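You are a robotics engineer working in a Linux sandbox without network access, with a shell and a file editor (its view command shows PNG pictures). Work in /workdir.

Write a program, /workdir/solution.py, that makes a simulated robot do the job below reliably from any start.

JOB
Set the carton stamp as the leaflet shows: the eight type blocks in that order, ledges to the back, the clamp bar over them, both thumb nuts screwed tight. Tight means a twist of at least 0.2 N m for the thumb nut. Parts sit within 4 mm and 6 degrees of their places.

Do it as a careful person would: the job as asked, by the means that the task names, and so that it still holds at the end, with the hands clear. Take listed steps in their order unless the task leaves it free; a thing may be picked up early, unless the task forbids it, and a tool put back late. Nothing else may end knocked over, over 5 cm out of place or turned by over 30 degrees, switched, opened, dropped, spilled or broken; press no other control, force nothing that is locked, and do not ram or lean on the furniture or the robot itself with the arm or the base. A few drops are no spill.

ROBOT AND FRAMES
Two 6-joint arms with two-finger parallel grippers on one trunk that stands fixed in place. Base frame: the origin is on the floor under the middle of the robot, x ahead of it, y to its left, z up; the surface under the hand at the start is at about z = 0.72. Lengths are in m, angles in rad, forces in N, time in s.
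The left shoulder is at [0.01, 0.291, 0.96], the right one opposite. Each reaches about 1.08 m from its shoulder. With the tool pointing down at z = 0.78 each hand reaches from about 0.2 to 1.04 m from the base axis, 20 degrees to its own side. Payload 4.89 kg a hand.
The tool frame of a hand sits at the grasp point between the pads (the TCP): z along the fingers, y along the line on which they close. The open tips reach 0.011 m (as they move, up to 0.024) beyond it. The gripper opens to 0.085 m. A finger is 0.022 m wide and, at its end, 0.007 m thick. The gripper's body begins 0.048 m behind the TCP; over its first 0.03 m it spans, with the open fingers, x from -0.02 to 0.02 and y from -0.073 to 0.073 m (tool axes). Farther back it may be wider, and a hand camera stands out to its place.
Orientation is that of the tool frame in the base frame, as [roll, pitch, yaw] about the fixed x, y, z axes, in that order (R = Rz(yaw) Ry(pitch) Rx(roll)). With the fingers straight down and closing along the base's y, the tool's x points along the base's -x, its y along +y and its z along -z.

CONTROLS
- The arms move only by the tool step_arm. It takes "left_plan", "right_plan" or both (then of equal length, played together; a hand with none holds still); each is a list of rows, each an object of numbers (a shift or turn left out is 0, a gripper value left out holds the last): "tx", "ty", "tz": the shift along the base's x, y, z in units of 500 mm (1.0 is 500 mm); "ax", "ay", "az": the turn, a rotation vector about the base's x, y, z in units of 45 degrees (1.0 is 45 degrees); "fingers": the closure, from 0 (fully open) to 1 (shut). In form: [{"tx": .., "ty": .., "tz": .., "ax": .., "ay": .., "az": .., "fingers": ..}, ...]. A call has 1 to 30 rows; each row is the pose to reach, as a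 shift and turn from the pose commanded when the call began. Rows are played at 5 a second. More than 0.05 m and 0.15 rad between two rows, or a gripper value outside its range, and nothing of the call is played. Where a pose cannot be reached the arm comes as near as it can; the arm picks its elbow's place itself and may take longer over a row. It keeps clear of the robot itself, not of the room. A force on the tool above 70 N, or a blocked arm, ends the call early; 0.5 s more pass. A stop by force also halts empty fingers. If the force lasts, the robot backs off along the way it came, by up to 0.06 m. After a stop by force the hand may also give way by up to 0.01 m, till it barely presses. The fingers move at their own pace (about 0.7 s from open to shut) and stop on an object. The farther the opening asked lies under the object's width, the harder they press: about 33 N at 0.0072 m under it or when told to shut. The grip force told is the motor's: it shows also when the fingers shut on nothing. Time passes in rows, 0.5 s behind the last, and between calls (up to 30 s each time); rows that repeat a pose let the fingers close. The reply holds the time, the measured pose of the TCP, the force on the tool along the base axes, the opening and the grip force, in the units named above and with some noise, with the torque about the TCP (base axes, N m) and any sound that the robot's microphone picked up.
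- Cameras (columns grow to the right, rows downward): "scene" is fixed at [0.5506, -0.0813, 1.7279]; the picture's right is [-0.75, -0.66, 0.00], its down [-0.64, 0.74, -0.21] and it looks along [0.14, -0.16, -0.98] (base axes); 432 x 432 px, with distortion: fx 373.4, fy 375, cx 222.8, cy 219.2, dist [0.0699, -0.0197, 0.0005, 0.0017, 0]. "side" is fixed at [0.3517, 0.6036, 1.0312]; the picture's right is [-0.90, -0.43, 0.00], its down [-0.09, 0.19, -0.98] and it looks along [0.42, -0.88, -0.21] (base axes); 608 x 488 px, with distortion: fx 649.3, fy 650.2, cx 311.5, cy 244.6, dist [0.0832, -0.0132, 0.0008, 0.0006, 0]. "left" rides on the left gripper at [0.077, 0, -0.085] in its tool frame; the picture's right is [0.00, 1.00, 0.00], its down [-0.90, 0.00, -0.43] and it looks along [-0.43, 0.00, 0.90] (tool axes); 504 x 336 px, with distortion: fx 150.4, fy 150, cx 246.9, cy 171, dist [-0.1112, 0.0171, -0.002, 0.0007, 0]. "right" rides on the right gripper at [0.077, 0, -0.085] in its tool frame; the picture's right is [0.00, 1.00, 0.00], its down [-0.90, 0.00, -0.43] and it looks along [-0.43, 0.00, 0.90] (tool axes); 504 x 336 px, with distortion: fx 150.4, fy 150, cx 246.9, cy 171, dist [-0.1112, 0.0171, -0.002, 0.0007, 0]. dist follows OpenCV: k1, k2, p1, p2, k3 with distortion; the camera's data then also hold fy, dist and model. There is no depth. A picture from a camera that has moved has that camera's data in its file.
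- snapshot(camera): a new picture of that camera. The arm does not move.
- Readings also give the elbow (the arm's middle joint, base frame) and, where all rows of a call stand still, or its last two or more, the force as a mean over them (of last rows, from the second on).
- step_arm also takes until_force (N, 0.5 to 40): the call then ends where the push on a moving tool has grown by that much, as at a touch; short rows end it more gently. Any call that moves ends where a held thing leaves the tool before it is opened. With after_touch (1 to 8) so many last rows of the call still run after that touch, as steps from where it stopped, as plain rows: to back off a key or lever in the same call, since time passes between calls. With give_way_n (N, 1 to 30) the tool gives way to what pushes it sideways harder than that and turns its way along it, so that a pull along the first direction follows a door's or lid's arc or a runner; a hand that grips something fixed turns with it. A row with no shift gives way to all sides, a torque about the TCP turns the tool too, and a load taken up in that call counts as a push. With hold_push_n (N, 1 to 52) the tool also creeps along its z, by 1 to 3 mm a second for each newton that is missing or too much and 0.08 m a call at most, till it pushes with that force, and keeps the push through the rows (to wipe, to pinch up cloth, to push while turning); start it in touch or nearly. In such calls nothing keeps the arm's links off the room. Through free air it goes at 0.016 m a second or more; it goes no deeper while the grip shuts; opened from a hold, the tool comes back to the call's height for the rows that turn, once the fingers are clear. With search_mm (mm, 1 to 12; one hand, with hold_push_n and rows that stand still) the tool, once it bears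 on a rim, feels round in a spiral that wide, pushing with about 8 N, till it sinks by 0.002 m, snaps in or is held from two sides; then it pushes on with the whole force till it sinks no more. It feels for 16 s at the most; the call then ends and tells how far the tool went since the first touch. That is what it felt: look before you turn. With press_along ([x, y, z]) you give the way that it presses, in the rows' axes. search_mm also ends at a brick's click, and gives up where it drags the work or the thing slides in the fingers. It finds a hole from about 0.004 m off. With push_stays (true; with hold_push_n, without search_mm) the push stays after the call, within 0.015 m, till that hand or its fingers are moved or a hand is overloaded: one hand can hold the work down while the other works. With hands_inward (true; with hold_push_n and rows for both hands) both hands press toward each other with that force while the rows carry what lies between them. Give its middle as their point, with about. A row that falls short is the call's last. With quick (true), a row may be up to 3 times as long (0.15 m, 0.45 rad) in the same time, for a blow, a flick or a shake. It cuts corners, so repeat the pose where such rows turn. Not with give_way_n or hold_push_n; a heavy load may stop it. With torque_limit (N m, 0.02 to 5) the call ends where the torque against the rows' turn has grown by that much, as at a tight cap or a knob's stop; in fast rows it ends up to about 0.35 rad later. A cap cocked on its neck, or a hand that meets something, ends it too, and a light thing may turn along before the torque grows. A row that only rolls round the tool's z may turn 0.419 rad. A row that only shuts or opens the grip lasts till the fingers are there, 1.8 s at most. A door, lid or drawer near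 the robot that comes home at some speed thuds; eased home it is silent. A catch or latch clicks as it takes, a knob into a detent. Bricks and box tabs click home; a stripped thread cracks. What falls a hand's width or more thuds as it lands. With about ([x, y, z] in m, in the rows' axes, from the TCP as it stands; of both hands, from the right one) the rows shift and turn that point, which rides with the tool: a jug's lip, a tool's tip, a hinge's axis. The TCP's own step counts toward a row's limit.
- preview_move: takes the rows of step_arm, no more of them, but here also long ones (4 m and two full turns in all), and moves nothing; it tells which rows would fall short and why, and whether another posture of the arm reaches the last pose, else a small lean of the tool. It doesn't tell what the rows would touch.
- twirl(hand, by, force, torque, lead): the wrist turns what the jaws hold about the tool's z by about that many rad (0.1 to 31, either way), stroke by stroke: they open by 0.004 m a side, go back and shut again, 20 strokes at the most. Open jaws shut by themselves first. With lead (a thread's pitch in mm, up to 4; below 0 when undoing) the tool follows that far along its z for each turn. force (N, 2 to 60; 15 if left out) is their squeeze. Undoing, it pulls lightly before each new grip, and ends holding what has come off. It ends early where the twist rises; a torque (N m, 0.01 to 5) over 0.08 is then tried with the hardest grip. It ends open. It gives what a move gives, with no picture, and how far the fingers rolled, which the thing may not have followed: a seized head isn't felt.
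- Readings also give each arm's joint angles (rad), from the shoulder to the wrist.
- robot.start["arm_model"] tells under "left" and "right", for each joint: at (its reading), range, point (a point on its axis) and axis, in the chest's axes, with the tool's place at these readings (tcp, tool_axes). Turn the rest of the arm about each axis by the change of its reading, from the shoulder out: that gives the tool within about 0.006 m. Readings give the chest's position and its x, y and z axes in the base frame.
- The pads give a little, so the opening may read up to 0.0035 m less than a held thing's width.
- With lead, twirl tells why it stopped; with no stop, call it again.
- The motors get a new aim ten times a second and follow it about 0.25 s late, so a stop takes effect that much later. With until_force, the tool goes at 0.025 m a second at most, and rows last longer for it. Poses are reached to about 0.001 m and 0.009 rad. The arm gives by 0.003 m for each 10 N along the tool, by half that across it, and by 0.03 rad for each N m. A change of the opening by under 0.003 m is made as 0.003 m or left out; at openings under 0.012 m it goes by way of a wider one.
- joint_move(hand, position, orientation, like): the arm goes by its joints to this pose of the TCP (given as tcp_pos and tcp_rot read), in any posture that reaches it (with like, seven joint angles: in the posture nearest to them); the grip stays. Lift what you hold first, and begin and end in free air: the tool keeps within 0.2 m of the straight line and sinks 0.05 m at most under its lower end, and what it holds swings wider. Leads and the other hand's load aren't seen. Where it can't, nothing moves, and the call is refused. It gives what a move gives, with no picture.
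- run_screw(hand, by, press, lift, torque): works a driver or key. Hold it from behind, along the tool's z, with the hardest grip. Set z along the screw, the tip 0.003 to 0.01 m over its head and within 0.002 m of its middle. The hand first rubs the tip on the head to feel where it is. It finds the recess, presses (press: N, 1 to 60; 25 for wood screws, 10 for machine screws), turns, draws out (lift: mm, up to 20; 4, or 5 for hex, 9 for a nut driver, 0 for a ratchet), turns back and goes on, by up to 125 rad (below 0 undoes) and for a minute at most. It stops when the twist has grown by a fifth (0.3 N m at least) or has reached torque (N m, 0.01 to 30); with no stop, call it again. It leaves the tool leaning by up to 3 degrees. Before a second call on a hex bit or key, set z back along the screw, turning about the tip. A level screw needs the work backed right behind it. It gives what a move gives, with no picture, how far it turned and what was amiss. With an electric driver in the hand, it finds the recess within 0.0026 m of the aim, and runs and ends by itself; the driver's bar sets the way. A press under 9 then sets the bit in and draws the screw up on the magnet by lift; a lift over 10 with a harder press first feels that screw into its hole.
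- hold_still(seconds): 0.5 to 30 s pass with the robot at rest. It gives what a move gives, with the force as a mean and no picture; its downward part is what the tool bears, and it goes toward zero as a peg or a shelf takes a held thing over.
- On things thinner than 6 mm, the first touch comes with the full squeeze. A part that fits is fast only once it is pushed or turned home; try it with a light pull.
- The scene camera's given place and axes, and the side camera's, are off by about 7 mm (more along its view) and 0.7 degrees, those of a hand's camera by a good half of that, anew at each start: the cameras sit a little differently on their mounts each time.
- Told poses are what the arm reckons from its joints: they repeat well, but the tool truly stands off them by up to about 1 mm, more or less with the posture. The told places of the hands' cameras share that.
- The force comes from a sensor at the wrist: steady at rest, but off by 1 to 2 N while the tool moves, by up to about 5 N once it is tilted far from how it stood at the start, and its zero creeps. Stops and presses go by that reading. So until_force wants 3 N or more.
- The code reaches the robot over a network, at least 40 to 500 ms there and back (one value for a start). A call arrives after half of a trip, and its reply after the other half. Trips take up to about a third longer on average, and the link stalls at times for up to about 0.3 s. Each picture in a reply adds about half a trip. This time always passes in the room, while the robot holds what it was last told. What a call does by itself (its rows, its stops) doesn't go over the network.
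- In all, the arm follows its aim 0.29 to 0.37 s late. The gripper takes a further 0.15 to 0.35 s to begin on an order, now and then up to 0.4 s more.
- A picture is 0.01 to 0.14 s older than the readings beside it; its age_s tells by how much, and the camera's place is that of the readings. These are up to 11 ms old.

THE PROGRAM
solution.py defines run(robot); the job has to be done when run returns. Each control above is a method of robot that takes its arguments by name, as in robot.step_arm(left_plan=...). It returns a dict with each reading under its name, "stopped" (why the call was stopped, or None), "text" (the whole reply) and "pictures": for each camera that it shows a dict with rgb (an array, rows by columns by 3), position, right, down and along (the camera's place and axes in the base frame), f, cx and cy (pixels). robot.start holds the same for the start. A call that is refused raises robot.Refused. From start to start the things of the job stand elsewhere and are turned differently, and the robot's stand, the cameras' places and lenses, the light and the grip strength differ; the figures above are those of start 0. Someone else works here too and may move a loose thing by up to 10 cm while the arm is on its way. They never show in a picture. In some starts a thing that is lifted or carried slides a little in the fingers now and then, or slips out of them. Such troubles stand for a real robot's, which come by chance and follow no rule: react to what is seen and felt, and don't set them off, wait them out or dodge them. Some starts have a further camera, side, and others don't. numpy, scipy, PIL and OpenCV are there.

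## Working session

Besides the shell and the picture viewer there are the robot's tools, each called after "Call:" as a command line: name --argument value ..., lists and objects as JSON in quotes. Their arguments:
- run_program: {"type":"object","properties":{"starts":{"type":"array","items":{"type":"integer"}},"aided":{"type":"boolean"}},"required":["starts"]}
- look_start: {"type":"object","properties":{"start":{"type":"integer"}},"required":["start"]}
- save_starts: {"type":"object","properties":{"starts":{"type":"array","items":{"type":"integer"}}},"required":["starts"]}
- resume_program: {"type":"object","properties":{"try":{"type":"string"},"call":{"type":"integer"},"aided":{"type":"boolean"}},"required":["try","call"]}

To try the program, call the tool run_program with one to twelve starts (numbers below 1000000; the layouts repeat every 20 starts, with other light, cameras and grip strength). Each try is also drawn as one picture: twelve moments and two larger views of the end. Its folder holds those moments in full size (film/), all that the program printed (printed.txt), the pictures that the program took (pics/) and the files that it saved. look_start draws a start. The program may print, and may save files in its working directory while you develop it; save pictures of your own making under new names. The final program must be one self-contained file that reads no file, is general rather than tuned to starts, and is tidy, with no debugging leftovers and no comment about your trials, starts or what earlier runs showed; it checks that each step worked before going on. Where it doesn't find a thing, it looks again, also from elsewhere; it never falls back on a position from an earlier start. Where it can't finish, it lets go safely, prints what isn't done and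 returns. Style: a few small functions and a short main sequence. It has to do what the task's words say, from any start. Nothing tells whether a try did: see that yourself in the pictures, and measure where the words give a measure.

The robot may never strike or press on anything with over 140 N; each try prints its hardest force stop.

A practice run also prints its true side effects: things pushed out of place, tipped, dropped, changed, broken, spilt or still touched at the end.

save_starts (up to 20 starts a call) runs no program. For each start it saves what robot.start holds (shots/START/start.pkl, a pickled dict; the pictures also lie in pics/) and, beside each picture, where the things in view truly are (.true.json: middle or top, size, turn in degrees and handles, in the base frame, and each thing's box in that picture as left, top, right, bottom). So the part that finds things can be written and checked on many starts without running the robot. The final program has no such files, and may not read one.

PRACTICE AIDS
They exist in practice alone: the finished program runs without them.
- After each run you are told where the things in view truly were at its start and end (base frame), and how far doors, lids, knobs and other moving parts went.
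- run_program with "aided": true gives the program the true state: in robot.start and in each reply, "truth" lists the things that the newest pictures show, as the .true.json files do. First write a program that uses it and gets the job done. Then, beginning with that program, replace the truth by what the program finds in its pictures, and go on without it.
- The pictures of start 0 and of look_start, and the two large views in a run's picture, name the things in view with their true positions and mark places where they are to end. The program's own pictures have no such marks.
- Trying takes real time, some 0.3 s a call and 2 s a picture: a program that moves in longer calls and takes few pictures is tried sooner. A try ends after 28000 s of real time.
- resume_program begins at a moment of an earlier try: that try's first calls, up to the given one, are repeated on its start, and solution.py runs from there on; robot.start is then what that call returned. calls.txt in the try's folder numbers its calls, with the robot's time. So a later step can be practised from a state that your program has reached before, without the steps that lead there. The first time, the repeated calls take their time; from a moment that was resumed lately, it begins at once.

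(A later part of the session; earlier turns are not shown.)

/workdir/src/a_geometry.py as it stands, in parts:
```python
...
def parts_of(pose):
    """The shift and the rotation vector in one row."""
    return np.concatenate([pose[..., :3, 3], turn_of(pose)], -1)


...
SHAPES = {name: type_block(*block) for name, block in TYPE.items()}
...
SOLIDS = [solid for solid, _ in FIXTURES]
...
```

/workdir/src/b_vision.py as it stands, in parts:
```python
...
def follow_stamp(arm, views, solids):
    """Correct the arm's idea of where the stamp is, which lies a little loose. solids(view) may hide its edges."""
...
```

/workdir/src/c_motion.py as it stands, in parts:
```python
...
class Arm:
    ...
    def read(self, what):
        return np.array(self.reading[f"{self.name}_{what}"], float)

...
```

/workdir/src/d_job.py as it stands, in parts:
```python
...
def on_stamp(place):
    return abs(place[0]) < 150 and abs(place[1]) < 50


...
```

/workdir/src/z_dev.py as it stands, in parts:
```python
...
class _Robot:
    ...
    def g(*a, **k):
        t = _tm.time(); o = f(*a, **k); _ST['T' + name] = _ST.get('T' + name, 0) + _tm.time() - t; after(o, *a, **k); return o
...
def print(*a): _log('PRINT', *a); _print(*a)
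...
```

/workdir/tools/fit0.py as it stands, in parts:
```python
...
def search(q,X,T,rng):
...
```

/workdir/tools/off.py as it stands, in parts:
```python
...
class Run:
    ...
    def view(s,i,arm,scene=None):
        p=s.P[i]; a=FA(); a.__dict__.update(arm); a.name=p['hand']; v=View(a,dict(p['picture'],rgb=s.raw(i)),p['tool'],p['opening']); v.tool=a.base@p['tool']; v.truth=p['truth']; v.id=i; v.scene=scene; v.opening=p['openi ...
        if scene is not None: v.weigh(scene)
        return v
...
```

View /workdir/runs/013_start2/film.png

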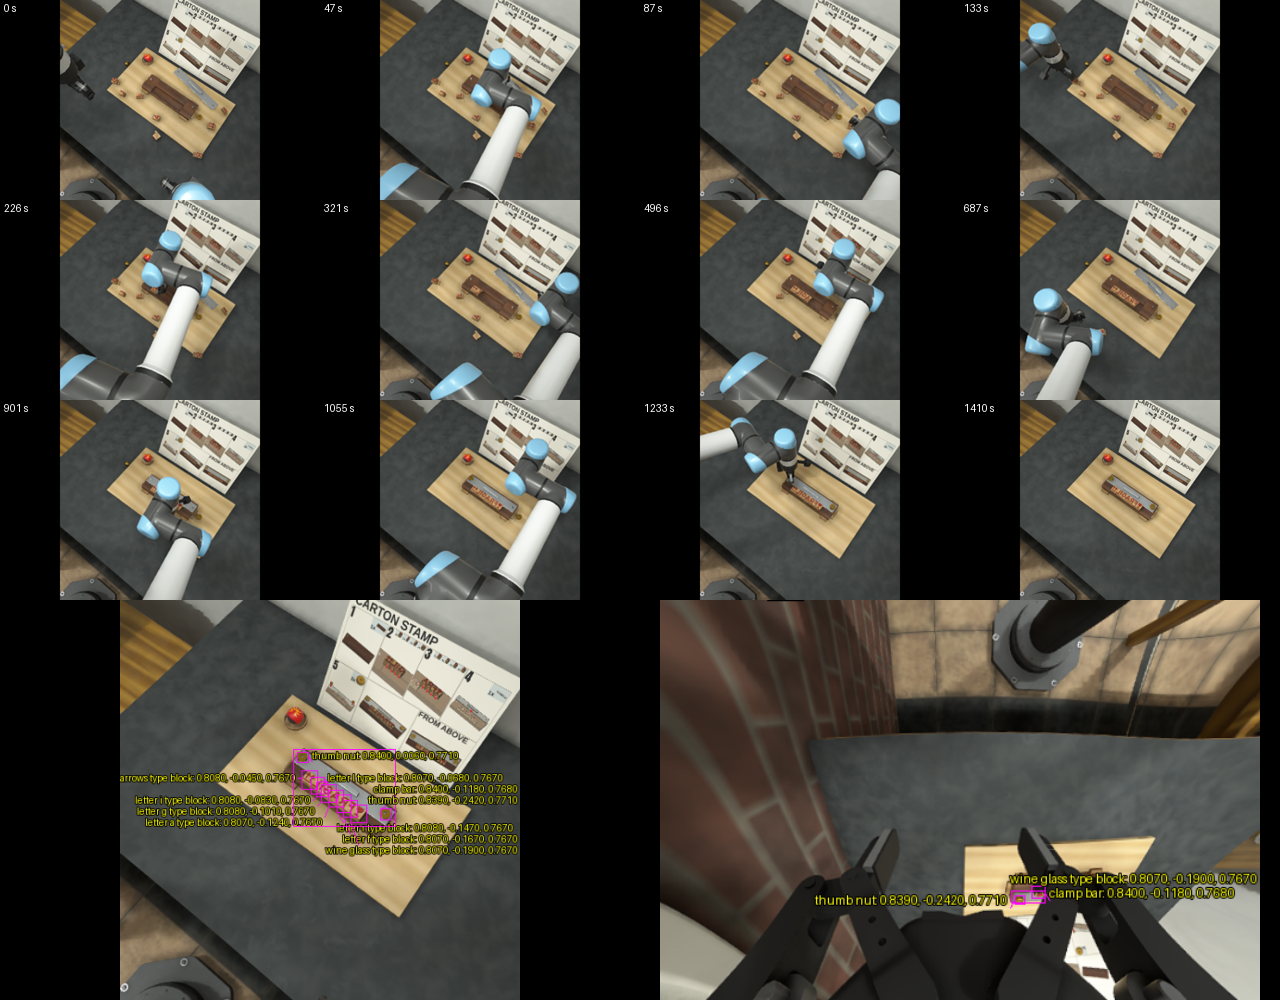

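```bash
cd /workdir; cp -r src src_013; grep -v "follow\|feel" runs/013_start14/log.txt | cut -c1-150 | sed -n '1,125p'
```

```text
c17 p8 t32 cal left 0.87 [824.7 -17.9 759.4|t0.0 y-90.1] [ 0.   -3.27 -2.23]
c32 p15 t65 cal right 0.89 [825.5 -18.9 759.9|t0.1 y-90.0] [-0.95 -1.85  1.85]
c81 p39 t151 e0 rec L [44.9 -184.5 -28.4|t90.2 y-25.7] v6 q0.81 e0.73 F-22
c81 p39 t151 e1 rec I [288.4 -109.5 -16.0|t31.4 y-112.6] v6 q0.86 e0.83 L-311
c81 p39 t151 e2 rec wine glass [-4.2 -94.8 -13.5|t0.0 y137.1] v6 q0.85 e0.75 arrows-280
c81 p39 t151 e3 rec R [-196.7 -91.6 -13.5|t0.0 y-165.7] v6 q0.76 e0.76 G-195
c81 p39 t151 e4 rec A [199.4 -194.1 -27.0|t90.0 y103.3] v5 q0.80 e0.81 wine glass-89
c81 p39 t151 e5 rec F [-60.6 -91.7 -13.5|t0.0 y29.9] v6 q0.70 e0.71 R-71
c81 p39 t151 e6 rec G [-242.7 -194.5 -25.5|t0.0 y-38.9] v6 q0.80 e0.80 R-147
c81 p39 t151 e7 rec arrows [111.5 -87.8 -13.5|t0.0 y0.8] v6 q0.71 e0.78 wine glass-198
c81 p39 t151 e8 rec bar [128.9 81.3 -16.0|t0.0 y-0.5] v6 q0.91 e0.87 
c81 p39 t151 e9 rec nut [-312.1 54.9 -33.0|t180.0 y21.3] v6 q0.85 e0.74 
c81 p39 t151 e10 rec nut [294.4 -35.4 -33.0|t0.0 y-45.0] v6 q0.74 e0.87 
c81 p39 t151 survey ['L', 'I', 'wine glass', 'R', 'A', 'F', 'G', 'arrows', 'bar', 'nut', 'nut']
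c90 p43 t198 e11 rec arrows [111.8 -87.5 -13.5|t0.0 y1.1] v4 q0.71 e0.82 wine glass-284
c90 p43 t198 plan arrows 5.2 right [111.8 -87.5 7.7|t180.0 y-178.9] w28/41 goal [-70.2 -22.1 6.5|t0.0 y0.0]
c92 p44 t206 e12 track arrows (-0.6 0.3 -0.0|0.0 0.0 0.1) q-0.61 e0.26 w41.0 
c92 p44 t206 PRINT arrows: it has moved; looking again
c100 p48 t218 e13 rec I [115.9 -70.8 -9.9|t103.0 y124.9] v4 q-0.52 e0.27 L-66
c100 p48 t218 e14 rec arrows [189.1 -130.7 -13.5|t0.0 y20.9] v4 q0.65 e0.81 wine glass-204
c100 p48 t218 PRINT arrows: it is not where it was; looking again
c108 p52 t233 e15 rec arrows [189.1 -130.6 -13.5|t0.0 y20.6] v4 q0.69 e0.81 wine glass-301
c108 p52 t233 plan arrows 5.3 right [189.1 -130.6 7.7|t180.0 y-159.4] w28/41 goal [-70.2 -22.1 6.5|t0.0 y0.0]
c110 p53 t237 e16 track arrows (0.2 0.2 0.0|-0.0 0.1 0.0) q0.71 e0.85 w41.3 
c117 p55 t250 e17 track arrows (-0.2 0.4 0.6|-0.0 -0.1 0.0) q0.74 e0.86 w28.1 kept (0.1 0.3 0.2 e0.85 F40
c135 p59 t290 e18 rec arrows [-72.7 -22.6 6.5|t0.0 y0.1] v4 q0.70 e0.72 wine glass-239
c143 p63 t304 e19 rec L [46.1 -184.3 -30.0|t90.0 y-133.9] v4 q0.85 e0.79 F-145
c143 p63 t304 plan L 7.0 left [33.0 -196.8 -10.7|t150.0 y-136.2] w28/41 goal [-30.0 -220.0 -25.5|t0.0 y0.0]
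c145 p64 t312 e20 track L (-0.0 0.3 -0.7|-0.0 0.1 0.1) q0.73 e0.86 w41.3 
c154 p67 t329 e21 track L (-0.4 0.0 0.3|-0.1 -0.2 0.0) q0.73 e0.83 w28.1 kept (-0.2 0.0 -0.0 e0.85 F40
c166 p71 t354 e22 rec L [-28.8 -220.2 -25.5|t0.0 y-0.2] v4 q0.72 e0.79 F-281
c166 p71 t354 plan L 4.9 left [-24.8 -220.2 -4.3|t180.0 y179.8] w28/41 goal [-46.7 -22.1 6.5|t0.0 y0.0]
c168 p72 t362 e23 track L (-0.2 0.2 0.0|-0.0 -0.1 0.0) q0.81 e0.90 w41.3 
c178 p75 t378 e24 track L (1.8 -0.1 -2.0|0.0 1.2 0.0) q0.79 e0.87 w28.1 kept (0.5 -0.2 -0.1 e0.85 F40
c193 p79 t407 e25 rec L [-49.4 -21.9 6.5|t0.0 y-0.7] v4 q0.64 e0.71 I-136
c202 p83 t428 e26 rec I [289.1 -108.4 -15.7|t31.0 y-113.3] v4 q0.79 e0.83 L-311
c202 p83 t428 plan I 4.4 right [300.1 -111.2 5.4|t152.7 y-120.3] w28/41 goal [-30.0 -220.0 -25.5|t0.0 y-90.0]
c204 p84 t436 e27 track I (-0.4 -0.3 -0.2|0.0 -0.0 -0.0) q0.79 e0.88 w41.3 
c213 p87 t451 e28 track I (-1.4 -0.1 -1.3|0.0 -1.1 0.0) q0.68 e0.89 w28.1 kept (-0.1 -0.0 -0.1 e0.86 F40
c225 p91 t474 e29 rec I [-29.7 -220.0 -25.5|t0.0 y-90.4] v4 q0.73 e0.94 L-388
c225 p91 t474 plan I 5.2 right [-29.7 -226.5 -4.3|t180.0 y-90.4] w28/41 goal [-30.9 -22.1 6.5|t0.0 y0.0]
c227 p92 t478 e30 track I (-0.6 -0.2 0.0|0.1 -0.2 -0.0) q0.76 e1.00 w41.0 
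c231 p92 t486 STOP step_arm stopped in row 5 (right hand): the held thing left the tool; the commanded pose is now the measured one
c231 p92 t486 PRINT I: the part slipped out of the fingers; looking again
c237 p95 t498 e31 rec L [-49.6 -22.2 6.5|t0.0 y-0.3] v3 q0.65 e0.77 I-148
c245 p99 t511 e32 rec I [-29.1 -220.5 -25.5|t0.0 y-90.7] v4 q0.73 e0.82 L-309
c245 p99 t511 plan I 5.9 right [-29.1 -227.0 -4.3|t180.0 y-90.7] w28/41 goal [-31.1 -22.1 6.5|t0.0 y0.0]
c247 p100 t516 e33 track I (-0.2 0.0 -0.0|0.0 -0.0 -0.0) q0.77 e0.99 w41.0 
c256 p103 t532 e34 track I (-1.9 -0.2 -3.6|0.0 -0.6 0.0) q0.50 e0.91 w28.1 kept (0.4 -0.0 -0.8 e0.79 F40
c270 p106 t560 e35 rec I [-34.3 -22.2 6.5|t0.0 y-178.9] v3 q0.61 e0.73 F-96
c270 p106 t560 plan I none
c270 p106 t560 plan I 5.8 left [-31.7 -22.2 31.7|t165.0 y1.1] w28/41 goal [-30.0 -220.0 -25.5|t0.0 y180.0]
c273 p107 t572 e36 track I (0.3 0.7 -0.0|-0.0 -0.1 -0.0) q0.57 e0.74 w41.3 
c283 p110 t588 e37 track I (0.8 -0.2 -0.9|0.0 -0.8 -0.1) q0.82 e0.76 w28.1 kept (0.1 -0.1 0.0 e0.78 F40
c295 p114 t610 e38 rec I [-29.6 -219.7 -25.5|t0.0 y-0.6] v4 q0.66 e0.82 L-330
c295 p114 t610 plan I 5.0 left [-23.1 -219.7 -4.3|t180.0 y-0.6] w28/41 goal [-31.1 -22.1 6.5|t0.0 y0.0]
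c297 p115 t615 e39 track I (-0.2 0.0 -0.0|0.1 0.1 0.0) q0.69 e0.88 w41.7 
c309 p118 t633 e40 track I (-2.3 -0.1 -1.6|-0.0 -1.1 0.0) q0.52 e0.80 w28.1 kept (-0.6 0.0 0.5 e0.80 F40
c313 p118 t639 settle-miss (0.1 -0.5 -0.1|0.2 0.0 0.2)
c326 p122 t665 e41 rec I [-34.0 -22.1 6.5|t0.0 y0.3] v4 q0.66 e0.70 arrows-160
c334 p126 t680 e42 rec G [-241.6 -194.7 -25.5|t0.0 y-38.6] v4 q0.66 e0.74 R-192
c334 p126 t680 plan G 4.8 left [-240.0 -195.9 -4.3|t180.0 y-38.6] w28/41 goal [-13.5 -22.1 6.5|t0.0 y0.0]
c336 p127 t686 e43 track G (-0.4 -0.5 0.0|0.1 0.2 0.0) q0.75 e0.80 w41.0 
c348 p130 t706 e44 track G (-0.3 -0.2 0.0|-0.0 -0.9 -0.0) q0.59 e0.79 w28.1 kept (-0.3 -0.2 0.2 e0.80 F40
c361 p133 t732 e45 rec G [-16.3 -21.8 6.5|t0.0 y-0.5] v3 q0.65 e0.76 R-195
c370 p137 t752 e46 rec A [201.9 -193.5 -27.0|t90.0 y13.0] v4 q0.81 e0.79 wine glass-112
c370 p137 t752 plan A 5.9 right [206.6 -214.7 -9.5|t135.0 y-77.5] w28/41 goal [-30.0 -220.0 -25.5|t0.0 y180.0]
c372 p138 t759 e47 track A (-0.1 -0.4 -1.4|0.0 -0.1 0.1) q0.59 e0.90 w41.7 
c381 p141 t776 e48 track A (0.5 0.0 -1.4|0.0 -2.0 0.0) q0.62 e1.00 w28.1 kept (-0.2 -0.0 -0.1 e0.89 F40
c393 p145 t799 e49 rec A [-31.1 -220.6 -25.5|t0.0 y-180.0] v4 q0.80 e0.90 R-306
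c393 p145 t799 plan A 5.3 right [-32.1 -220.6 -4.3|t180.0 y0.0] w28/41 goal [9.7 -22.1 6.5|t0.0 y0.0]
c396 p146 t808 e50 track A (-0.4 0.1 0.0|-0.0 -0.0 0.1) q0.85 e0.95 w41.3 
c406 p149 t828 e51 track A (-0.6 -0.1 0.1|-0.1 1.3 0.1) q0.87 e0.88 w28.1 kept (-0.2 -0.0 -0.0 e0.89 F40
c422 p153 t858 e52 rec A [6.2 -21.6 6.5|t0.0 y-0.2] v4 q0.75 e0.80 wine glass-277
c431 p157 t879 e53 rec R [-196.4 -92.2 -13.5|t0.0 y-165.2] v4 q0.78 e0.75 G-224
c431 p157 t879 plan R 5.5 left [-198.8 -92.8 7.7|t180.0 y14.8] w28/41 goal [31.7 -22.1 6.5|t0.0 y0.0]
c433 p158 t886 e54 track R (-0.4 -0.3 -0.0|0.0 -0.2 -0.1) q0.81 e0.87 w41.3 
c442 p160 t905 e55 track R (1.3 0.5 -0.0|-0.0 1.6 0.0) q0.83 e0.79 w28.1 kept (0.9 0.3 0.6 e0.79 F40
c458 p164 t941 e56 rec R [29.1 -22.3 6.5|t0.0 y0.2] v4 q0.77 e0.82 F-225
c466 p168 t954 e57 rec F [-61.0 -91.0 -13.5|t0.0 y31.2] v4 q0.73 e0.79 R-60
c466 p168 t954 plan F 5.4 right [-58.4 -89.5 7.7|t180.0 y31.2] w28/41 goal [52.6 -22.1 6.5|t0.0 y0.0]
c468 p169 t959 e58 track F (-0.5 -0.4 -0.0|0.1 -0.0 -0.0) q0.71 e0.94 w41.7 
c477 p172 t973 e59 track F (-2.5 -0.1 -2.6|0.1 -0.3 0.0) q0.56 e0.82 w28.1 kept (-0.5 -0.1 -0.0 e0.75 F40
c499 p176 t1012 e60 rec F [49.2 -22.1 6.5|t0.0 y0.5] v4 q0.62 e0.76 R-23
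c507 p180 t1026 e61 rec wine glass [-3.7 -93.8 -13.5|t0.0 y137.6] v4 q0.82 e0.86 A-345
c507 p180 t1026 plan wine glass 5.7 right [-3.7 -93.8 7.7|t180.0 y-42.4] w28/41 goal [73.2 -22.1 6.5|t0.0 y0.0]
c509 p181 t1032 e62 track wine glass (-0.2 0.3 -0.0|-0.0 -0.1 -0.0) q0.88 e0.81 w41.7 
c518 p184 t1048 e63 track wine glass (0.1 0.4 -1.2|-0.0 1.8 0.1) q0.84 e0.89 w28.1 kept (-0.4 0.4 -0.4 e0.79 F40
c533 p188 t1076 e64 rec wine glass [71.6 -21.9 6.5|t0.0 y-0.2] v4 q0.79 e0.84 A-318
c542 p192 t1097 e65 rec arrows [-72.8 -22.3 6.5|t0.0 y0.3] v4 q0.59 e0.66 wine glass-211
c550 p196 t1111 e66 rec L [-49.3 -21.6 6.5|t0.0 y0.5] v4 q0.41 e0.68 I-116
c556 p199 t1121 e67 rec I [-34.3 -21.1 6.5|t0.0 y179.7] v3 q0.37 e0.65 L-121
c556 p199 t1121 plan I none
c556 p199 t1121 plan I 9.5 right [-19.6 -21.2 33.9|t135.0 y179.7] w28/41 goal [0.0 -220.0 -25.5|t0.0 y135.0]
c559 p200 t1134 e68 track I (0.3 0.8 -0.0|-0.1 -0.0 -0.0) q0.38 e0.84 w41.3 
c568 p203 t1149 e69 track I (0.6 -0.1 -3.7|0.1 0.4 0.0) q0.36 e0.98 w28.1 kept (0.1 0.2 -0.0 e0.72 F40
c580 p207 t1172 e70 rec arrows [5.3 -225.9 -25.5|t0.0 y-44.0] v4 q0.51 e0.63 R-77
c655 p244 t1298 e71 rec G [12.7 -233.5 -25.5|t0.0 y-45.3] v6 q0.68 e0.75 arrows-119
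c655 p244 t1298 e72 rec bar [128.7 81.9 -16.0|t0.0 y179.5] v6 q0.92 e0.84 
c655 p244 t1298 e73 rec nut [295.0 -34.1 -33.0|t0.0 y131.2] v6 q0.92 e0.84 
c655 p244 t1298 e74 rec nut [-311.4 55.5 -33.0|t180.0 y5.7] v6 q0.65 e0.72 
c655 p244 t1298 survey ['I', 'bar', 'nut', 'nut']
c655 p244 t1298 PRINT I: the block shows another sign; looking again
c663 p248 t1325 e75 rec L [-49.9 -22.1 6.5|t0.0 y-0.7] v4 q0.65 e0.71 I-154
c671 p252 t1340 e76 rec arrows [5.6 -226.3 -25.5|t0.0 y-45.4] v4 q0.48 e0.58 R-97
c720 p276 t1428 e77 rec arrows [5.7 -226.5 -25.5|t0.0 y-44.2] v5 q0.61 e0.61 A-62
c720 p276 t1428 e78 rec bar [128.7 82.1 -16.0|t0.0 y-0.5] v6 q0.94 e0.84 
c720 p276 t1428 e79 rec nut [-312.2 54.6 -33.0|t180.0 y-175.1] v6 q0.83 e0.73 
c720 p276 t1428 e80 rec nut [295.3 -34.2 -33.0|t0.0 y-52.8] v6 q0.75 e0.83 
c720 p276 t1428 survey ['arrows', 'bar', 'nut', 'nut']
c720 p276 t1428 PRINT I: the block shows another sign; looking again
c726 p279 t1449 e81 rec L [-49.8 -22.1 6.5|t0.0 y-0.3] v3 q0.67 e0.81 arrows-134
c801 p316 t1574 e82 rec arrows [5.5 -226.8 -25.5|t0.0 y-44.5] v6 q0.51 e0.58 R-63
c801 p316 t1574 e83 rec bar [129.3 81.0 -16.0|t0.0 y179.5] v6 q0.92 e0.86 
c801 p316 t1574 e84 rec nut [295.5 -34.9 -33.0|t0.0 y86.2] v6 q0.93 e0.82 
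c801 p316 t1574 e85 rec nut [-312.0 54.4 -33.0|t180.0 y150.3] v6 q0.74 e0.72 
c801 p316 t1574 survey ['I', 'bar', 'nut', 'nut']
c809 p320 t1600 e86 rec G [12.8 -234.1 -25.5|t0.0 y-45.2] v4 q0.62 e0.71 R-186
c809 p320 t1600 PRINT I: that was another block; looking again
c858 p344 t1689 e87 rec arrows [6.5 -227.4 -25.5|t0.0 y-44.6] v5 q0.63 e0.57 R-57
c858 p344 t1689 e88 rec bar [129.5 80.9 -16.0|t0.0 y179.6] v6 q0.94 e0.86 
c858 p344 t1689 e89 rec nut [-312.1 54.4 -33.0|t180.0 y-44.2] v6 q0.85 e0.71 
c858 p344 t1689 e90 rec nut [295.9 -35.2 -33.0|t0.0 y-171.0] v6 q0.73 e0.85 
c858 p344 t1689 survey ['I', 'bar', 'nut', 'nut']
c864 p347 t1709 e91 rec L [-50.0 -22.2 6.5|t0.0 y-0.4] v3 q0.63 e0.79 I-151
```

```bash
cd /workdir && awk '/plan bar/{f=1} f' runs/013_start1/log.txt | cut -d' ' -f1,4- | cut -c1-135 | grep -v "rec \(arrows\|L\|I\|G\|A\|R\|F\|wine\)" | sed 's/stopped in row//; s/the commanded pose.*//'
```

```text
c605 plan bar 5.5 right [9.7 107.4 4.8|t176.0 y0.4] w12/25 goal [0.0 14.2 12.0|t0.0 y0.0]
c608 e75 track bar (-1.1 -0.1 0.0|-0.0 -0.1 -0.2) q0.97 e0.91 w25.2 
c612 feel [11.4 108.0 4.7|t175.9 y0.3] free [-0.7 -0.9  0. ] [ 0.1  -0.09  0.  ]
c619 follow r 0.8 0.3 0.05
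c619 e76 track bar (-0.4 -0.1 0.4|-0.0 0.2 -0.0) q0.98 e0.81 w11.9 kept (-0.4 -0.1 0.1 e0.80 F25
c625 settle-miss (-0.4 -0.1 0.4|-0.3 -0.1 -0.0)
c626 feel [10.3 13.9 32.9|t179.6 y0.0] touch [-0.3 -0.8 -2.2] [ 0.06 -0.03 -0.04]
c636 follow r 0.1 0.1 0.08
c636 e77 rec bar [0.1 14.3 11.0|t0.0 y-0.1] v4 q0.96 e0.85 
c645 e78 rec nut [-214.2 3.9 -21.0|t0.0 y46.8] v4 q0.76 e0.83 
c645 plan nut 6.7 left [-214.2 3.9 -0.6|t180.0 y96.2] w25/38 goal [-124.0 14.2 12.0|t0.0 y90.0]
c648 e79 track nut (0.7 0.5 -0.0|-0.0 0.0 -0.0) q0.89 e0.84 w39.2 
c653 feel [-214.5 4.9 -0.4|t179.9 y96.3] free [ 0.9 -0.7  0.4] [ 0.1   0.16 -0.01]
c660 follow l 1.7 -0.5 -0.09
c660 e80 track nut (-0.4 0.1 0.1|0.0 -4.6 -0.0) q0.82 e0.87 w25.6 kept (-0.3 0.1 0.0 e0.67 F25
c663 feel [-213.9 5.0 -0.4|t179.8 y96.1] touch [ 1.9 -0.3  0.9] [ 0.05  0.32 -0.01]
c665 PRINT nut: it has slid too far in the fingers; looking again
c674 follow r -1.4 0.1 -0.01
c674 e81 rec bar [1.4 14.4 11.0|t0.0 y-0.1] v4 q0.96 e0.85 
c683 e82 rec nut [-213.9 4.1 -21.0|t0.0 y102.7] v4 q0.75 e0.84 
c683 plan nut 7.5 left [-213.9 4.1 -0.6|t180.0 y-78.8] w25/38 goal [-124.0 14.2 12.0|t0.0 y-90.0]
c685 e83 track nut (-0.0 -0.0 0.0|0.0 -0.0 -0.0) q0.91 e0.86 w38.5 
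c687 feel [-213.5 4.2 -0.7|t179.8 y-78.6] free [ 1.3 -0.7  0.4] [0.11 0.21 0.  ]
c689 STOP step_arm  5 (left hand): the held thing left the tool; 
c689 PRINT nut: the part slipped out of the fingers; looking again
c698 follow r 0.1 0.1 -0.00
c698 e84 rec bar [1.2 14.4 11.0|t0.0 y-0.1] v4 q0.96 e0.86 
c707 e85 rec nut [-222.3 2.6 -21.0|t0.0 y-175.0] v4 q0.67 e0.82 
c707 plan nut 8.5 left [-222.3 2.6 -0.6|t180.0 y102.0] w25/38 goal [-124.0 14.2 12.0|t0.0 y90.0]
c710 e86 track nut (-0.1 -0.5 -0.0|0.0 0.0 0.0) q0.89 e0.84 w38.9 
c712 feel [-222.7 2.9 -1.3|t179.9 y102.0] free [ 1.1 -0.1  0.5] [ 0.01  0.18 -0.02]
c714 STOP step_arm  9 (left hand): the held thing left the tool; 
c714 PRINT nut: the part slipped out of the fingers; looking again
c764 e87 rec nut [249.3 31.5 -21.0|t0.0 y101.5] v6 q0.77 e0.84 
c764 e88 rec nut [-174.9 35.6 -21.0|t0.0 y-6.5] v6 q0.73 e0.80 
c764 survey ['nut', 'nut']
c772 follow r 0.7 -1.0 -0.07
c772 e89 rec bar [-0.7 14.8 11.0|t0.0 y-180.0] v4 q0.93 e0.82 
c781 e90 rec nut [-175.1 36.5 -21.0|t0.0 y-106.7] v4 q0.91 e0.84 
c781 plan nut 7.2 left [-175.1 36.5 -0.6|t180.0 y154.4] w25/38 goal [-124.0 14.2 12.0|t0.0 y150.0]
c783 e91 track nut (0.3 0.2 -0.0|-0.1 -0.0 -0.0) q0.95 e0.90 w38.9 
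c785 feel [-175.0 36.0 -0.4|t179.9 y154.2] free [ 1.  -1.   0.2] [ 0.14  0.17 -0.01]
c792 follow l 0.1 0.3 0.09
c792 e92 track nut (0.1 -0.0 0.2|-0.0 -5.2 -0.0) q0.84 e0.88 w25.6 kept (-0.1 -0.1 -0.1 e0.79 F24
c803 settle-miss (-0.2 1.1 0.5|-0.0 -0.0 0.2)
c804 feel [-123.4 14.9 43.7|t180.0 y149.8] touch [ 1.1 -0.8  0.5] [ 0.11  0.17 -0.01]
c811 follow l -0.1 -0.1 0.01
c811 e93 track nut (0.0 -0.1 0.5|0.0 -5.3 -0.0) q0.84 e0.88 w25.6 kept (-0.2 -0.2 -0.0 e0.73 F25
c814 feel [-124.3 14.7 44.2|t174.5 y149.8] touch [ 0.5 -0.9  0.4] [ 0.14  0.12 -0.03]
c821 follow l -0.3 0.0 0.04
c821 e94 track nut (-0.4 -0.2 0.1|-0.0 -4.8 -0.0) q0.86 e0.88 w25.6 kept (-0.3 -0.3 0.0 e0.73 F25
c827 feel [-124.9 16.5 44.1|t175.0 y150.1] touch [ 0.4 -0.7  0.8] [ 0.13  0.08 -0.03]
c834 follow l -0.3 0.1 -0.01
c834 e95 track nut (-1.7 -0.2 -2.1|0.0 2.7 0.0) q0.82 e0.75 w25.2 kept (-0.1 -0.3 -0.1 e0.81 F25
c843 settle-miss (0.1 0.6 -0.3|0.0 0.1 0.3)
c844 feel [-124.8 15.6 43.0|t179.8 y149.7] touch [ 0.  -1.1  0.1] [ 0.21  0.14 -0.01]
c851 follow l -0.2 0.0 0.02
c851 e96 track nut (0.2 -0.6 0.2|0.0 -5.4 -0.0) q0.85 e0.89 w25.2 kept (-0.0 -0.6 -0.2 e0.74 F25
c854 feel [-126.4 14.6 38.4|t175.0 y150.2] touch [ 1.2 -1.4  0.5] [ 0.21  0.2  -0.01]
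c864 follow l -1.1 0.2 0.09
c864 e97 rec nut [-123.8 13.7 18.2|t2.0 y0.6] v4 q0.81 e0.85 
c873 e98 rec nut [248.8 32.9 -21.0|t0.0 y-78.5] v4 q0.93 e0.85 
c873 plan nut 6.5 right [248.8 32.9 -0.6|t180.0 y-100.7] w25/38 goal [124.0 14.2 12.0|t0.0 y-90.0]
c875 e99 track nut (-0.3 -0.4 0.0|0.0 0.1 0.0) q0.91 e0.93 w38.2 
c877 feel [248.5 33.7 -1.1|t179.8 y-100.9] free [ 0.4 -1.7  0.1] [ 0.22  0.07 -0.01]
c884 follow r -0.2 -0.6 0.31
c884 e100 track nut (0.1 0.0 -0.1|0.0 2.5 -0.0) q0.90 e0.79 w25.6 kept (0.3 -0.0 0.0 e0.81 F25
c887 feel [124.1 14.3 37.8|t179.8 y-90.0] touch [ 0.2 -1.9  0. ] [ 0.22  0.01 -0.05]
c897 follow r 0.5 0.2 -0.09
c897 e101 rec nut [123.1 13.5 18.8|t2.8 y-103.5] v4 q0.71 e0.84 
c902 feel [124.3 14.2 39.5|t179.8 y71.9] free [ 0. -2.  0.] [ 0.27 -0.01 -0.05]
c905 stroke [123.8 14.3 39.1|t179.8 y122.6] w25.9 [-0.1 -1.3 -0.6] [ 0.3   0.02 -0.03]
c910 stroke [124.0 14.5 37.7|t179.3 y122.6] w25.2 [ 0.9 -0.3 -0.9] [ 0.25 -0.01 -0.04]
c915 stroke [123.7 14.5 36.4|t179.7 y122.7] w25.6 [ 0.6 -1.6 -0.4] [ 0.22  0.08 -0.02]
c923 stroke [124.2 14.2 36.2|t179.7 y122.5] w25.9 [ 0.3 -2.1 -0.2] [ 0.13 -0.07 -0.03]
c928 stroke [124.3 14.1 35.2|t179.7 y122.5] w25.2 [ 0.4 -2.7  0.2] [ 0.21  0.08 -0.06]
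c934 stroke [124.1 14.2 34.9|t179.6 y122.7] w25.2 [ 0.4 -1.7 -0.6] [ 0.2   0.06 -0.06]
c940 stroke [124.1 14.1 33.0|t179.8 y122.9] w25.9 [ 0.6 -0.9 -0.5] [0.16 0.01 0.02]
c945 STOP step_arm  3 (right hand): the torque grew by the amount asked; 
c945 stroke [124.4 13.9 33.4|t179.9 y60.5] w25.2 [ 0.3 -1.7 -0.4] [ 0.18  0.1  -0.19]
c949 feel [-123.9 13.9 39.1|t179.7 y47.6] free [ 0.5 -0.8  0.1] [0.13 0.12 0.02]
c954 stroke [-123.7 13.6 37.3|t179.6 y97.8] w25.9 [-0.9 -2.6 -0.6] [0.24 0.33 0.03]
c959 stroke [-123.7 14.1 37.1|t179.5 y98.1] w25.6 [ 0.7 -2.  -1.7] [0.27 0.13 0.  ]
c964 stroke [-123.9 14.1 36.0|t179.7 y98.2] w25.2 [-2.2 -2.6 -0.9] [0.13 0.08 0.  ]
c969 stroke [-123.8 13.9 35.1|t179.9 y98.0] w25.9 [-0.6 -3.1 -0.9] [0.13 0.28 0.  ]
c977 stroke [-123.8 14.0 33.7|t179.7 y98.3] w25.6 [-0.3 -0.4 -0.6] [0.13 0.08 0.01]
c988 stroke [-123.9 14.4 34.1|t179.6 y98.1] w25.2 [ 1.4 -0.6 -1.9] [ 0.15  0.28 -0.01]
c995 stroke [-123.5 14.4 32.2|t179.5 y98.2] w25.6 [ 0.8 -0.9 -1.5] [ 0.17  0.18 -0.06]
c1004 STOP step_arm  3 (left hand): the torque grew by the amount asked; 
c1004 stroke [-124.0 14.1 31.9|t179.8 y30.6] w25.2 [ 0.3 -1.1 -1.5] [ 0.19  0.11 -0.09]
c1007 feel [-123.5 14.2 31.8|t179.9 y-21.0] free [ 0.6 -0.8 -0.8] [0.12 0.13 0.  ]
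c1008 STOP twirl the twist at the wrist rose to the torque asked for
c1008 twirl 0.28 0.349 2
c1016 feel [124.2 14.3 32.6|t179.8 y3.1] free [-0.1 -1.6  0.3] [ 0.21 -0.01 -0.03]
c1017 STOP twirl the twist at the wrist rose to the torque asked for
c1017 twirl 0.28 0.157 2
c1027 follow r 0.0 0.5 -0.20
c1027 e102 rec nut [123.9 14.2 12.2|t1.3 y63.8] v4 q0.81 e0.81 
c1036 follow l 0.3 0.5 -0.13
c1036 e103 rec nut [-123.9 13.8 11.8|t2.6 y-58.2] v4 q0.76 e0.73 
c1045 follow r 0.3 0.8 0.07
c1045 e104 rec bar [-0.4 14.5 11.0|t0.0 y179.9] v4 q0.95 e0.88 
c1045 PRINT The stamp is set.
c1046 time 1637 {'Tplay': 1185, 'T__init__': 3, 'Tcalibrate': 1, 'Tweigh': 19, 'Trecognise': 133, 'Ttrack': 58, 'Tsurvey': 264, 'Teasie
```

```bash
cd /workdir && cat > tools/stat.py <<'E'
import sys,re,glob,numpy as np
for d in sorted(glob.glob(f'/workdir/runs/{sys.argv[1]}_start*'),key=lambda d:int(d.split('start')[1])):
    try: L=open(d+'/log.txt').read().split('\n')
    except Exception: continue
    out=[];name=None;n=0
    for l in L:
        m=re.search(r' plan (.*?) [\d.]+ (l|r).*goal \[(\S+) (\S+)',l)
        if m:
            if name: out.append(name+(str(n) if n!=1 else ''))
            name=m[1][:3]+('' if abs(float(m[4]))<40 else '~');n=0
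        if 'kept' in l: n+=1
    out.append(f'{name}{n if n!=1 else ""}')
    F=np.array([[float(x) for x in l.split()[-3:]] for l in L if ' follow ' in l])
    print(d.split('start')[1],' '.join(out),'| fol',F.std(0).round(2),abs(F).max(0),'| miss',sum('settle-miss' in l for l in L),'|',re.findall(r' F(\d+)',' '.join(L))[:1],[' '.join(l.split()[4:]) for l in L if l.split()[3:4]==['twirl']],[l.split()[4] for l in L if ' time ' in l])
E
python tools/stat.py 013; grep -h kept runs/013_start{1,2,3,5}/log.txt | cut -d' ' -f6- | awk '{print}' | sed 's/ w[0-9.]* kept//' | cut -c1-90
```

```text
1 arr0 F~0 F~0 arr L I I~ I G A R F win bar nut nut0 nut0 nut5 nut | fol [0.72 0.35 0.11] [1.7  1.   0.31] | miss 4 | ['24'] ['0.28 0.349 2', '0.28 0.157 2'] ['1637']
2 arr L I G A R F win~ win bar nut~ nut2 nut | fol [0.34 0.25 0.09] [0.8  0.9  0.25] | miss 1 | ['40'] ['0.28 0.0 2', '0.28 0.122 2'] ['1155']
3 arr L I G A R F win bar nut nut~ nut | fol [0.79 0.28 0.17] [2.   0.7  0.37] | miss 6 | ['32'] ['0.28 0.157 2', '0.28 0.279 2'] ['1246']
5 arr L~ L~ L I G~ G A2 R F~ F win bar2 nut nut~ nut | fol [0.4  0.27 0.08] [0.9  0.7  0.23] | miss 2 | ['44'] ['0.28 0.436 2', '0.28 0.122 2'] ['1525']
14 arr0 arr L~ L I~ I0 I I~ I G A~ A R F win I~ | fol [0.46 0.27 0.11] [1.6  0.9  0.26] | miss 1 | ['40'] [] ['3668']
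arrows (0.7 0.5 -1.3|-0.1 1.2 0.0) q0.78 e0.82 (0.1 0.4 -0.1 e0.82 F24
L (0.6 0.3 -0.6|0.0 0.4 -0.0) q0.84 e0.91 (0.3 0.2 -0.0 e0.89 F25
I (-0.0 -0.1 1.3|0.0 0.6 0.1) q0.61 e0.76 (-0.6 0.1 0.5 e0.84 F25
I (-1.2 -0.3 -1.4|0.1 -0.5 0.0) q0.73 e0.81 (-0.3 -0.3 0.0 e0.81 F25
I (-0.8 0.1 -0.4|0.0 -0.3 0.0) q0.60 e0.85 (-0.3 0.0 0.2 e0.85 F25
G (-0.8 -0.0 0.2|0.0 0.6 -0.0) q0.64 e0.78 (-0.6 -0.0 0.3 e0.78 F24
A (-0.0 0.2 1.0|0.0 0.3 0.1) q0.71 e0.92 (-0.4 0.2 0.4 e0.91 F25
R (-0.3 -0.1 0.4|0.0 0.6 0.0) q0.63 e0.92 (-0.4 -0.1 0.2 e0.91 F24
F (1.3 -0.1 -1.9|-0.0 0.8 -0.0) q0.83 e0.96 (0.3 -0.1 -0.4 e0.96 F24
wine glass (0.6 0.1 -0.5|-0.0 1.3 0.0) q0.87 e0.91 (0.3 0.1 0.0 e0.89 F25
bar (-0.4 -0.1 0.4|-0.0 0.2 -0.0) q0.98 e0.81 (-0.4 -0.1 0.1 e0.80 F25
nut (-0.4 0.1 0.1|0.0 -4.6 -0.0) q0.82 e0.87 (-0.3 0.1 0.0 e0.67 F25
nut (0.1 -0.0 0.2|-0.0 -5.2 -0.0) q0.84 e0.88 (-0.1 -0.1 -0.1 e0.79 F24
nut (0.0 -0.1 0.5|0.0 -5.3 -0.0) q0.84 e0.88 (-0.2 -0.2 -0.0 e0.73 F25
nut (-0.4 -0.2 0.1|-0.0 -4.8 -0.0) q0.86 e0.88 (-0.3 -0.3 0.0 e0.73 F25
nut (-1.7 -0.2 -2.1|0.0 2.7 0.0) q0.82 e0.75 (-0.1 -0.3 -0.1 e0.81 F25
nut (0.2 -0.6 0.2|0.0 -5.4 -0.0) q0.85 e0.89 (-0.0 -0.6 -0.2 e0.74 F25
nut (0.1 0.0 -0.1|0.0 2.5 -0.0) q0.90 e0.79 (0.3 -0.0 0.0 e0.81 F25
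arrows (-1.2 0.0 -1.5|0.0 -1.0 0.0) q0.64 e0.77 (-0.4 0.1 -0.1 e0.74 F40
L (-1.7 0.3 -1.0|-0.0 0.1 0.0) q0.60 e0.76 (-0.7 0.2 0.2 e0.75 F40
I (-2.8 -0.1 -6.5|0.0 -1.0 -0.0) q0.49 e0.67 (-0.1 0.5 0.1 e0.55 F40
G (-1.3 0.0 -1.4|0.0 0.2 -0.0) q0.62 e0.77 (-0.4 0.0 0.0 e0.75 F40
A (0.1 0.2 -1.0|0.0 2.1 -0.1) q0.84 e0.78 (-0.2 0.1 -0.0 e0.71 F40
R (1.1 0.2 -0.6|-0.0 1.1 0.0) q0.85 e0.69 (0.5 0.1 0.2 e0.68 F40
F (-2.5 0.1 -3.0|0.0 -1.1 0.0) q0.55 e0.80 (-0.6 0.1 -0.1 e0.69 F40
wine glass (0.0 0.1 -1.3|-0.1 -4.0 -0.0) q0.70 e0.81 (0.0 0.1 -0.7 e0.65 F40
wine glass (-1.1 0.0 -0.9|0.1 -1.4 0.0) q0.68 e0.81 (-0.5 0.0 0.2 e0.78 F40
bar (-0.0 -0.2 0.1|-0.0 -0.4 0.0) q0.98 e0.71 (0.1 -0.2 0.3 e0.72 F40
nut (1.0 -0.3 -1.7|0.0 1.7 0.0) q0.97 e0.92 (0.6 -0.1 -0.0 e0.86 F40
nut (-0.6 -0.1 -0.3|0.0 1.1 0.0) q0.87 e0.87 (-0.2 -0.1 0.1 e0.89 F39
nut (-0.6 -0.2 0.1|0.0 0.9 0.0) q0.87 e0.87 (-0.4 -0.2 0.3 e0.89 F40
nut (-1.9 0.1 -1.8|-0.0 4.8 0.0) q0.91 e0.71 (-0.3 0.1 0.1 e0.68 F40
arrows (0.0 0.1 0.7|0.0 -0.7 -0.0) q0.67 e0.89 (-0.2 0.1 0.4 e0.85 F32
L (-0.9 0.1 -1.0|-0.0 -0.2 -0.0) q0.68 e0.87 (-0.2 0.2 -0.1 e0.83 F33
I (-1.7 -0.2 -1.5|0.0 -0.6 -0.0) q0.49 e0.86 (-0.5 -0.1 0.1 e0.86 F33
G (-0.2 0.0 0.7|-0.1 0.4 -0.0) q0.76 e0.90 (0.2 -0.0 0.3 e0.90 F33
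A (0.1 -0.0 0.2|-0.0 -0.3 0.0) q0.63 e0.88 (-0.1 -0.0 0.1 e0.87 F33
R (0.4 0.0 -0.6|-0.0 1.8 0.0) q0.90 e0.89 (0.1 -0.1 0.1 e0.85 F34
F (1.0 -0.1 -1.3|-0.0 1.3 -0.0) q0.76 e0.95 (0.3 -0.1 -0.1 e0.89 F32
wine glass (-1.3 -0.2 -0.1|0.1 -0.6 -0.0) q0.71 e0.92 (-0.9 -0.2 0.4 e0.89 F32
bar (-0.3 0.1 0.4|-0.1 -0.1 -0.1) q0.98 e0.80 (-0.2 0.0 0.3 e0.79 F33
nut (-0.3 0.3 0.1|0.0 1.3 -0.0) q0.89 e0.83 (-0.2 0.3 0.2 e0.79 F33
nut (1.2 0.1 -4.4|-0.0 -4.6 -0.0) q0.42 e0.95 (-0.0 0.1 -0.3 e0.79 F33
nut (-0.7 0.0 -1.5|0.1 2.4 -0.0) q0.92 e0.83 (0.3 0.1 -0.3 e0.77 F33
arrows (-1.5 -0.1 -1.8|0.0 -1.6 -0.0) q0.69 e0.79 (-0.3 -0.1 -0.0 e0.76 F44
L (0.2 -3.4 -4.3|2.0 -0.1 0.1) q0.36 e0.46 (0.5 0.2 -0.3 e0.48 F44
L (0.2 0.3 -0.8|1.7 0.1 -0.0) q0.41 e0.82 (0.2 0.1 -0.1 e0.79 F44
L (-1.4 -0.1 -2.5|0.0 -0.9 0.0) q0.48 e0.74 (0.1 -0.1 -0.3 e0.71 F44
I (2.4 0.1 -1.9|0.0 1.3 -0.0) q0.82 e0.77 (0.8 0.3 0.5 e0.68 F44
G (0.6 -0.4 -1.7|-0.1 -0.6 0.0) q0.71 e0.74 (-0.1 -0.4 -0.1 e0.79 F44
G (-0.5 -0.1 -1.9|-0.0 -0.5 -0.1) q0.51 e0.78 (0.5 -0.2 -0.5 e0.76 F44
A (-1.3 -0.3 -1.0|0.0 -1.7 -0.0) q0.69 e0.86 (-0.6 -0.4 0.3 e0.85 F44
A (-1.2 -0.4 -4.9|0.1 -2.6 0.0) q0.70 e0.85 (1.0 0.1 -0.6 e0.54 F44
R (-0.7 -0.0 -1.1|0.0 0.3 0.0) q0.87 e0.74 (-0.8 -0.0 -0.8 e0.75 F44
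F (3.0 0.1 -3.8|-0.0 1.6 0.0) q0.73 e0.86 (0.4 0.1 -0.4 e0.70 F44
F (-1.6 0.2 -2.0|-0.1 -0.0 -0.1) q0.56 e0.80 (-0.2 0.0 -0.2 e0.78 F43
wine glass (-1.0 -0.2 -0.6|0.0 -0.5 -0.0) q0.68 e0.86 (-0.5 -0.2 0.1 e0.83 F44
bar (1.1 -0.6 -3.2|-0.2 0.0 -0.4) q0.98 e0.61 (-0.1 -0.4 -0.1 e0.54 F44
bar (1.0 -0.4 -2.8|0.1 0.4 -0.1) q0.98 e0.76 (-0.2 -0.4 -0.4 e0.55 F44
nut (-0.6 -0.2 -0.4|0.0 1.6 0.0) q0.83 e0.71 (-0.1 -0.1 0.1 e0.68 F44
nut (-0.0 -0.0 -0.1|-0.0 -1.8 -0.0) q0.78 e0.78 (0.0 -0.1 -0.0 e0.78 F44
nut (-1.3 0.2 -2.3|0.0 3.4 0.0) q0.79 e0.71 (0.2 0.1 -0.4 e0.67 F44
```

```bash
cd /workdir && export OMP_NUM_THREADS=1 OPENBLAS_NUM_THREADS=1; cat > tools/t11.py <<'E'
exec(open('/workdir/tools/off.py').read())
def grown(s,by): return s@np.diag([*(1+by/norm(s[:3,:3],axis=0)),1])
for n in sys.argv[1:]:
    R=Run(n); B0={}
    for E in R.E[:11]:
        for i,a,_ in E[3]: B0.setdefault(R.P[i]['hand'],a['base'])
    res={}
    for i,E in enumerate(R.E):
        held=E[0]=='track' and not len(E[4])
        if (held or E[0]=='recognise') and on_stamp(E[2][:3,3]):
            V=[R.view(q[0],q[1]) for q in E[3]]; arm=V[0].arm; sc=[s for s,_ in E[3][0][2]][len(SOLIDS):]
            for v in V: v.arm=arm; v.tool=R.P[v.id]['tool']
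            if held: g=inv(arm.base@V[-1].tool)@E[2]; extra=lambda v:list(arm.base@v.tool@g@SHAPES[E[1]].boxes)
            else: nm=max(E[5],key=lambda n:E[5][n][1]); extra=lambda v:list(E[2]@SHAPES[nm].boxes)
            out=[parts_of(B0[arm.name]@inv(arm.base))]
            for by in (0,4):
                arm.base=B0[arm.name]; follow_stamp(arm,V,lambda v:SOLIDS+[grown(s,by) for s in sc+extra(v)]); out.append(parts_of(B0[arm.name]@inv(arm.base)))
            S=[t['centre'] for v in V for t in v.truth or [] if t['name']=='stamp block']
            res.setdefault(arm.name,[]).append((held,np.array(out),S[0] if S else None))
    for h,L in res.items():
        print(n,h,''.join('  H  ' if l[0] else '  .  ' for l in L),{tuple(l[2][:2]) for l in L if l[2]})
        for ax in (0,1):
            for k in range(3): print(' '*len(n+h),' '.join('%4.1f'%l[1][k,ax] for l in L),'xy'[ax],k)
E
python tools/t11.py 013_start3 013_start1
```

```text
013_start3 right   H    .    H    .    H    .    H    .    .    .    .    .    .    .    .    .    .    H    .    H    .    .   {(0.775, -0.017), (0.774, -0.017), (0.775, -0.018)}
                 0.0  0.2 -1.5 -1.2 -0.5 -1.2 -0.3 -0.4 -0.4  0.3 -0.1 -1.2 -1.1 -1.3 -1.0 -1.2 -1.1 -0.5 -0.4 -1.0 -2.3 -0.3 x 0
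                 0.0  0.2 -1.5 -1.2 -0.5 -1.1 -0.1 -0.4 -0.4  0.4 -0.1 -1.1 -0.9 -1.1 -0.9 -0.9 -0.9 -0.5 -0.4 -0.9 -0.3 -0.2 x 1
                 0.0  0.2 -1.5 -1.1 -0.5 -1.0 -0.1 -0.4 -0.4  0.4 -0.1 -1.2 -0.9 -1.1 -0.9 -0.8 -0.9 -0.5 -0.3 -0.9 -0.3 -0.2 x 2
                -0.4 -0.3 -0.5 -0.6 -0.3 -0.3 -0.3 -0.4 -0.1 -0.2  0.1  0.0  0.1  0.2  0.3  0.3  0.2  0.1 -0.1 -0.6 -0.1 -0.5 y 0
                -0.4 -0.3 -0.5 -0.6 -0.3 -0.3 -0.3 -0.4 -0.1 -0.3  0.1  0.0  0.1  0.2  0.3  0.3  0.2  0.1 -0.1 -0.6 -0.0 -0.5 y 1
                -0.4 -0.3 -0.5 -0.6 -0.3 -0.3 -0.2 -0.3  0.1 -0.1  0.2  0.1  0.1  0.4  0.4  0.4  0.2  0.1 -0.2 -0.6 -0.6 -0.4 y 2
013_start3 left   H    .    H    .    H    .    H    H    .    .    .   {(0.775, -0.017), (0.774, -0.017), (0.775, -0.018)}
               -0.4  0.0 -0.7  0.5  1.0 -0.9 -0.1  0.4  0.6  0.9  1.0 x 0
               -0.4  0.0 -0.7  0.5  1.0 -0.9 -0.0  0.3  0.6 -0.2 -0.4 x 1
               -0.4  0.0 -0.7  0.6  1.0 -1.0 -0.0  0.4  0.6 -0.2  1.0 x 2
               -0.1 -0.1 -0.2 -0.1  0.1  0.3 -0.0 -0.8 -0.5 -0.0 -0.1 y 0
               -0.1 -0.1 -0.2 -0.1  0.1  0.3 -0.0 -0.8 -0.5  0.1 -0.1 y 1
               -0.1 -0.0  0.1 -0.1  0.3  0.5  0.2 -0.8 -0.4 -0.1 -0.1 y 2
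013_start1 left   .    .    .    H    .    H    .    H    .    H    H    H    H    H    H    .    .   {(0.775, -0.067), (0.775, -0.068), (0.776, -0.067)}
                0.0  0.3  0.3  0.5  0.6 -0.2 -0.4  0.4 -0.4  1.3  1.4  1.4  1.0  0.7  0.6 -0.6 -0.3 x 0
                0.0  0.3  0.6  0.5  0.5 -0.2 -0.4  0.4 -0.4  1.5  0.1  0.1 -0.2  0.2  0.1 -0.6 -0.2 x 1
                0.0  0.3  0.6  0.5  0.5 -0.2 -0.4  0.4 -0.4  1.6  0.1  0.1 -0.2  0.2  0.2 -0.8 -0.3 x 2
                0.0  0.5  0.5  0.5  1.0  0.7  0.4  0.5  0.8  0.3  0.6  0.5  0.5  0.6  0.6  0.8  1.3 y 0
                0.0  0.5 -0.1  0.5  1.0  0.6  0.4  0.5  0.8  0.3  0.6  0.5  0.5  0.5  0.6  0.8  1.3 y 1
                0.0  0.5 -0.1  0.5  1.0  0.7  0.4  0.5  0.9  0.4  0.6  0.5  0.5  0.5  0.6  0.5  1.0 y 2
013_start1 right   .    H    .    H    .    H    .    H    .    H    .    H    .    .    .    .    .    .    .    .    .    H    .    .    .    .    H    .    .    .   {(0.775, -0.067), (0.775, -0.068), (0.776, -0.067)}
                -1.3 -1.9 -1.3 -1.9 -1.3 -0.4 -1.5 -0.7 -1.3 -0.1 -0.7 -0.7 -1.2 -2.1 -0.9 -1.6 -1.7 -0.4 -1.2 -0.9 -1.1 -0.3 -0.3 -1.7 -1.6 -0.9 -1.1 -0.6 -0.6 -0.3 x 0
                -1.3 -1.7 -1.2 -1.7 -1.2 -0.4 -1.4 -0.7 -1.2  0.1 -0.7 -0.0 -1.1 -2.1 -0.7 -0.8 -0.8 -0.2 -1.1 -0.9  0.2 -0.3 -0.3 -0.2 -0.1 -0.4 -1.0 -0.5 -0.6 -0.3 x 1
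                -1.3 -1.7 -1.3 -1.7 -1.3 -0.4 -1.4 -0.7 -1.1  0.0 -0.6  0.0 -1.1 -2.1 -0.7 -0.8 -0.8 -0.4 -1.1 -0.9  0.3 -0.3 -0.1 -0.1 -0.0 -0.8 -1.0 -0.6 -0.6 -0.2 x 2
                -0.2  0.5  0.5  0.1  0.6  0.6  0.3  0.5  0.3  0.8  0.6  0.9  0.8  0.4  0.3  0.5  0.3  0.5  0.6  0.8  0.7  1.0  1.1  1.2  1.3  0.3 -0.3 -0.1  0.4  1.2 y 0
                -0.2  0.5  0.5  0.1  0.6  0.6  0.3  0.5  0.3  0.8  0.6  0.9  0.7  0.4  0.3  0.5  0.3  0.5  0.6  0.7  0.6  1.0  1.1  1.2  1.3  0.3 -0.3 -0.0  0.4  1.2 y 1
                -0.2  0.5  0.5  0.1  0.5  0.6  0.3  0.6  0.6  0.9  1.0  1.0  0.9  0.8  0.6  0.7  0.6  0.9  0.8  0.9  1.0  1.0  0.3  0.6  0.2  0.4 -0.2 -0.2  0.5  0.7 y 2
```

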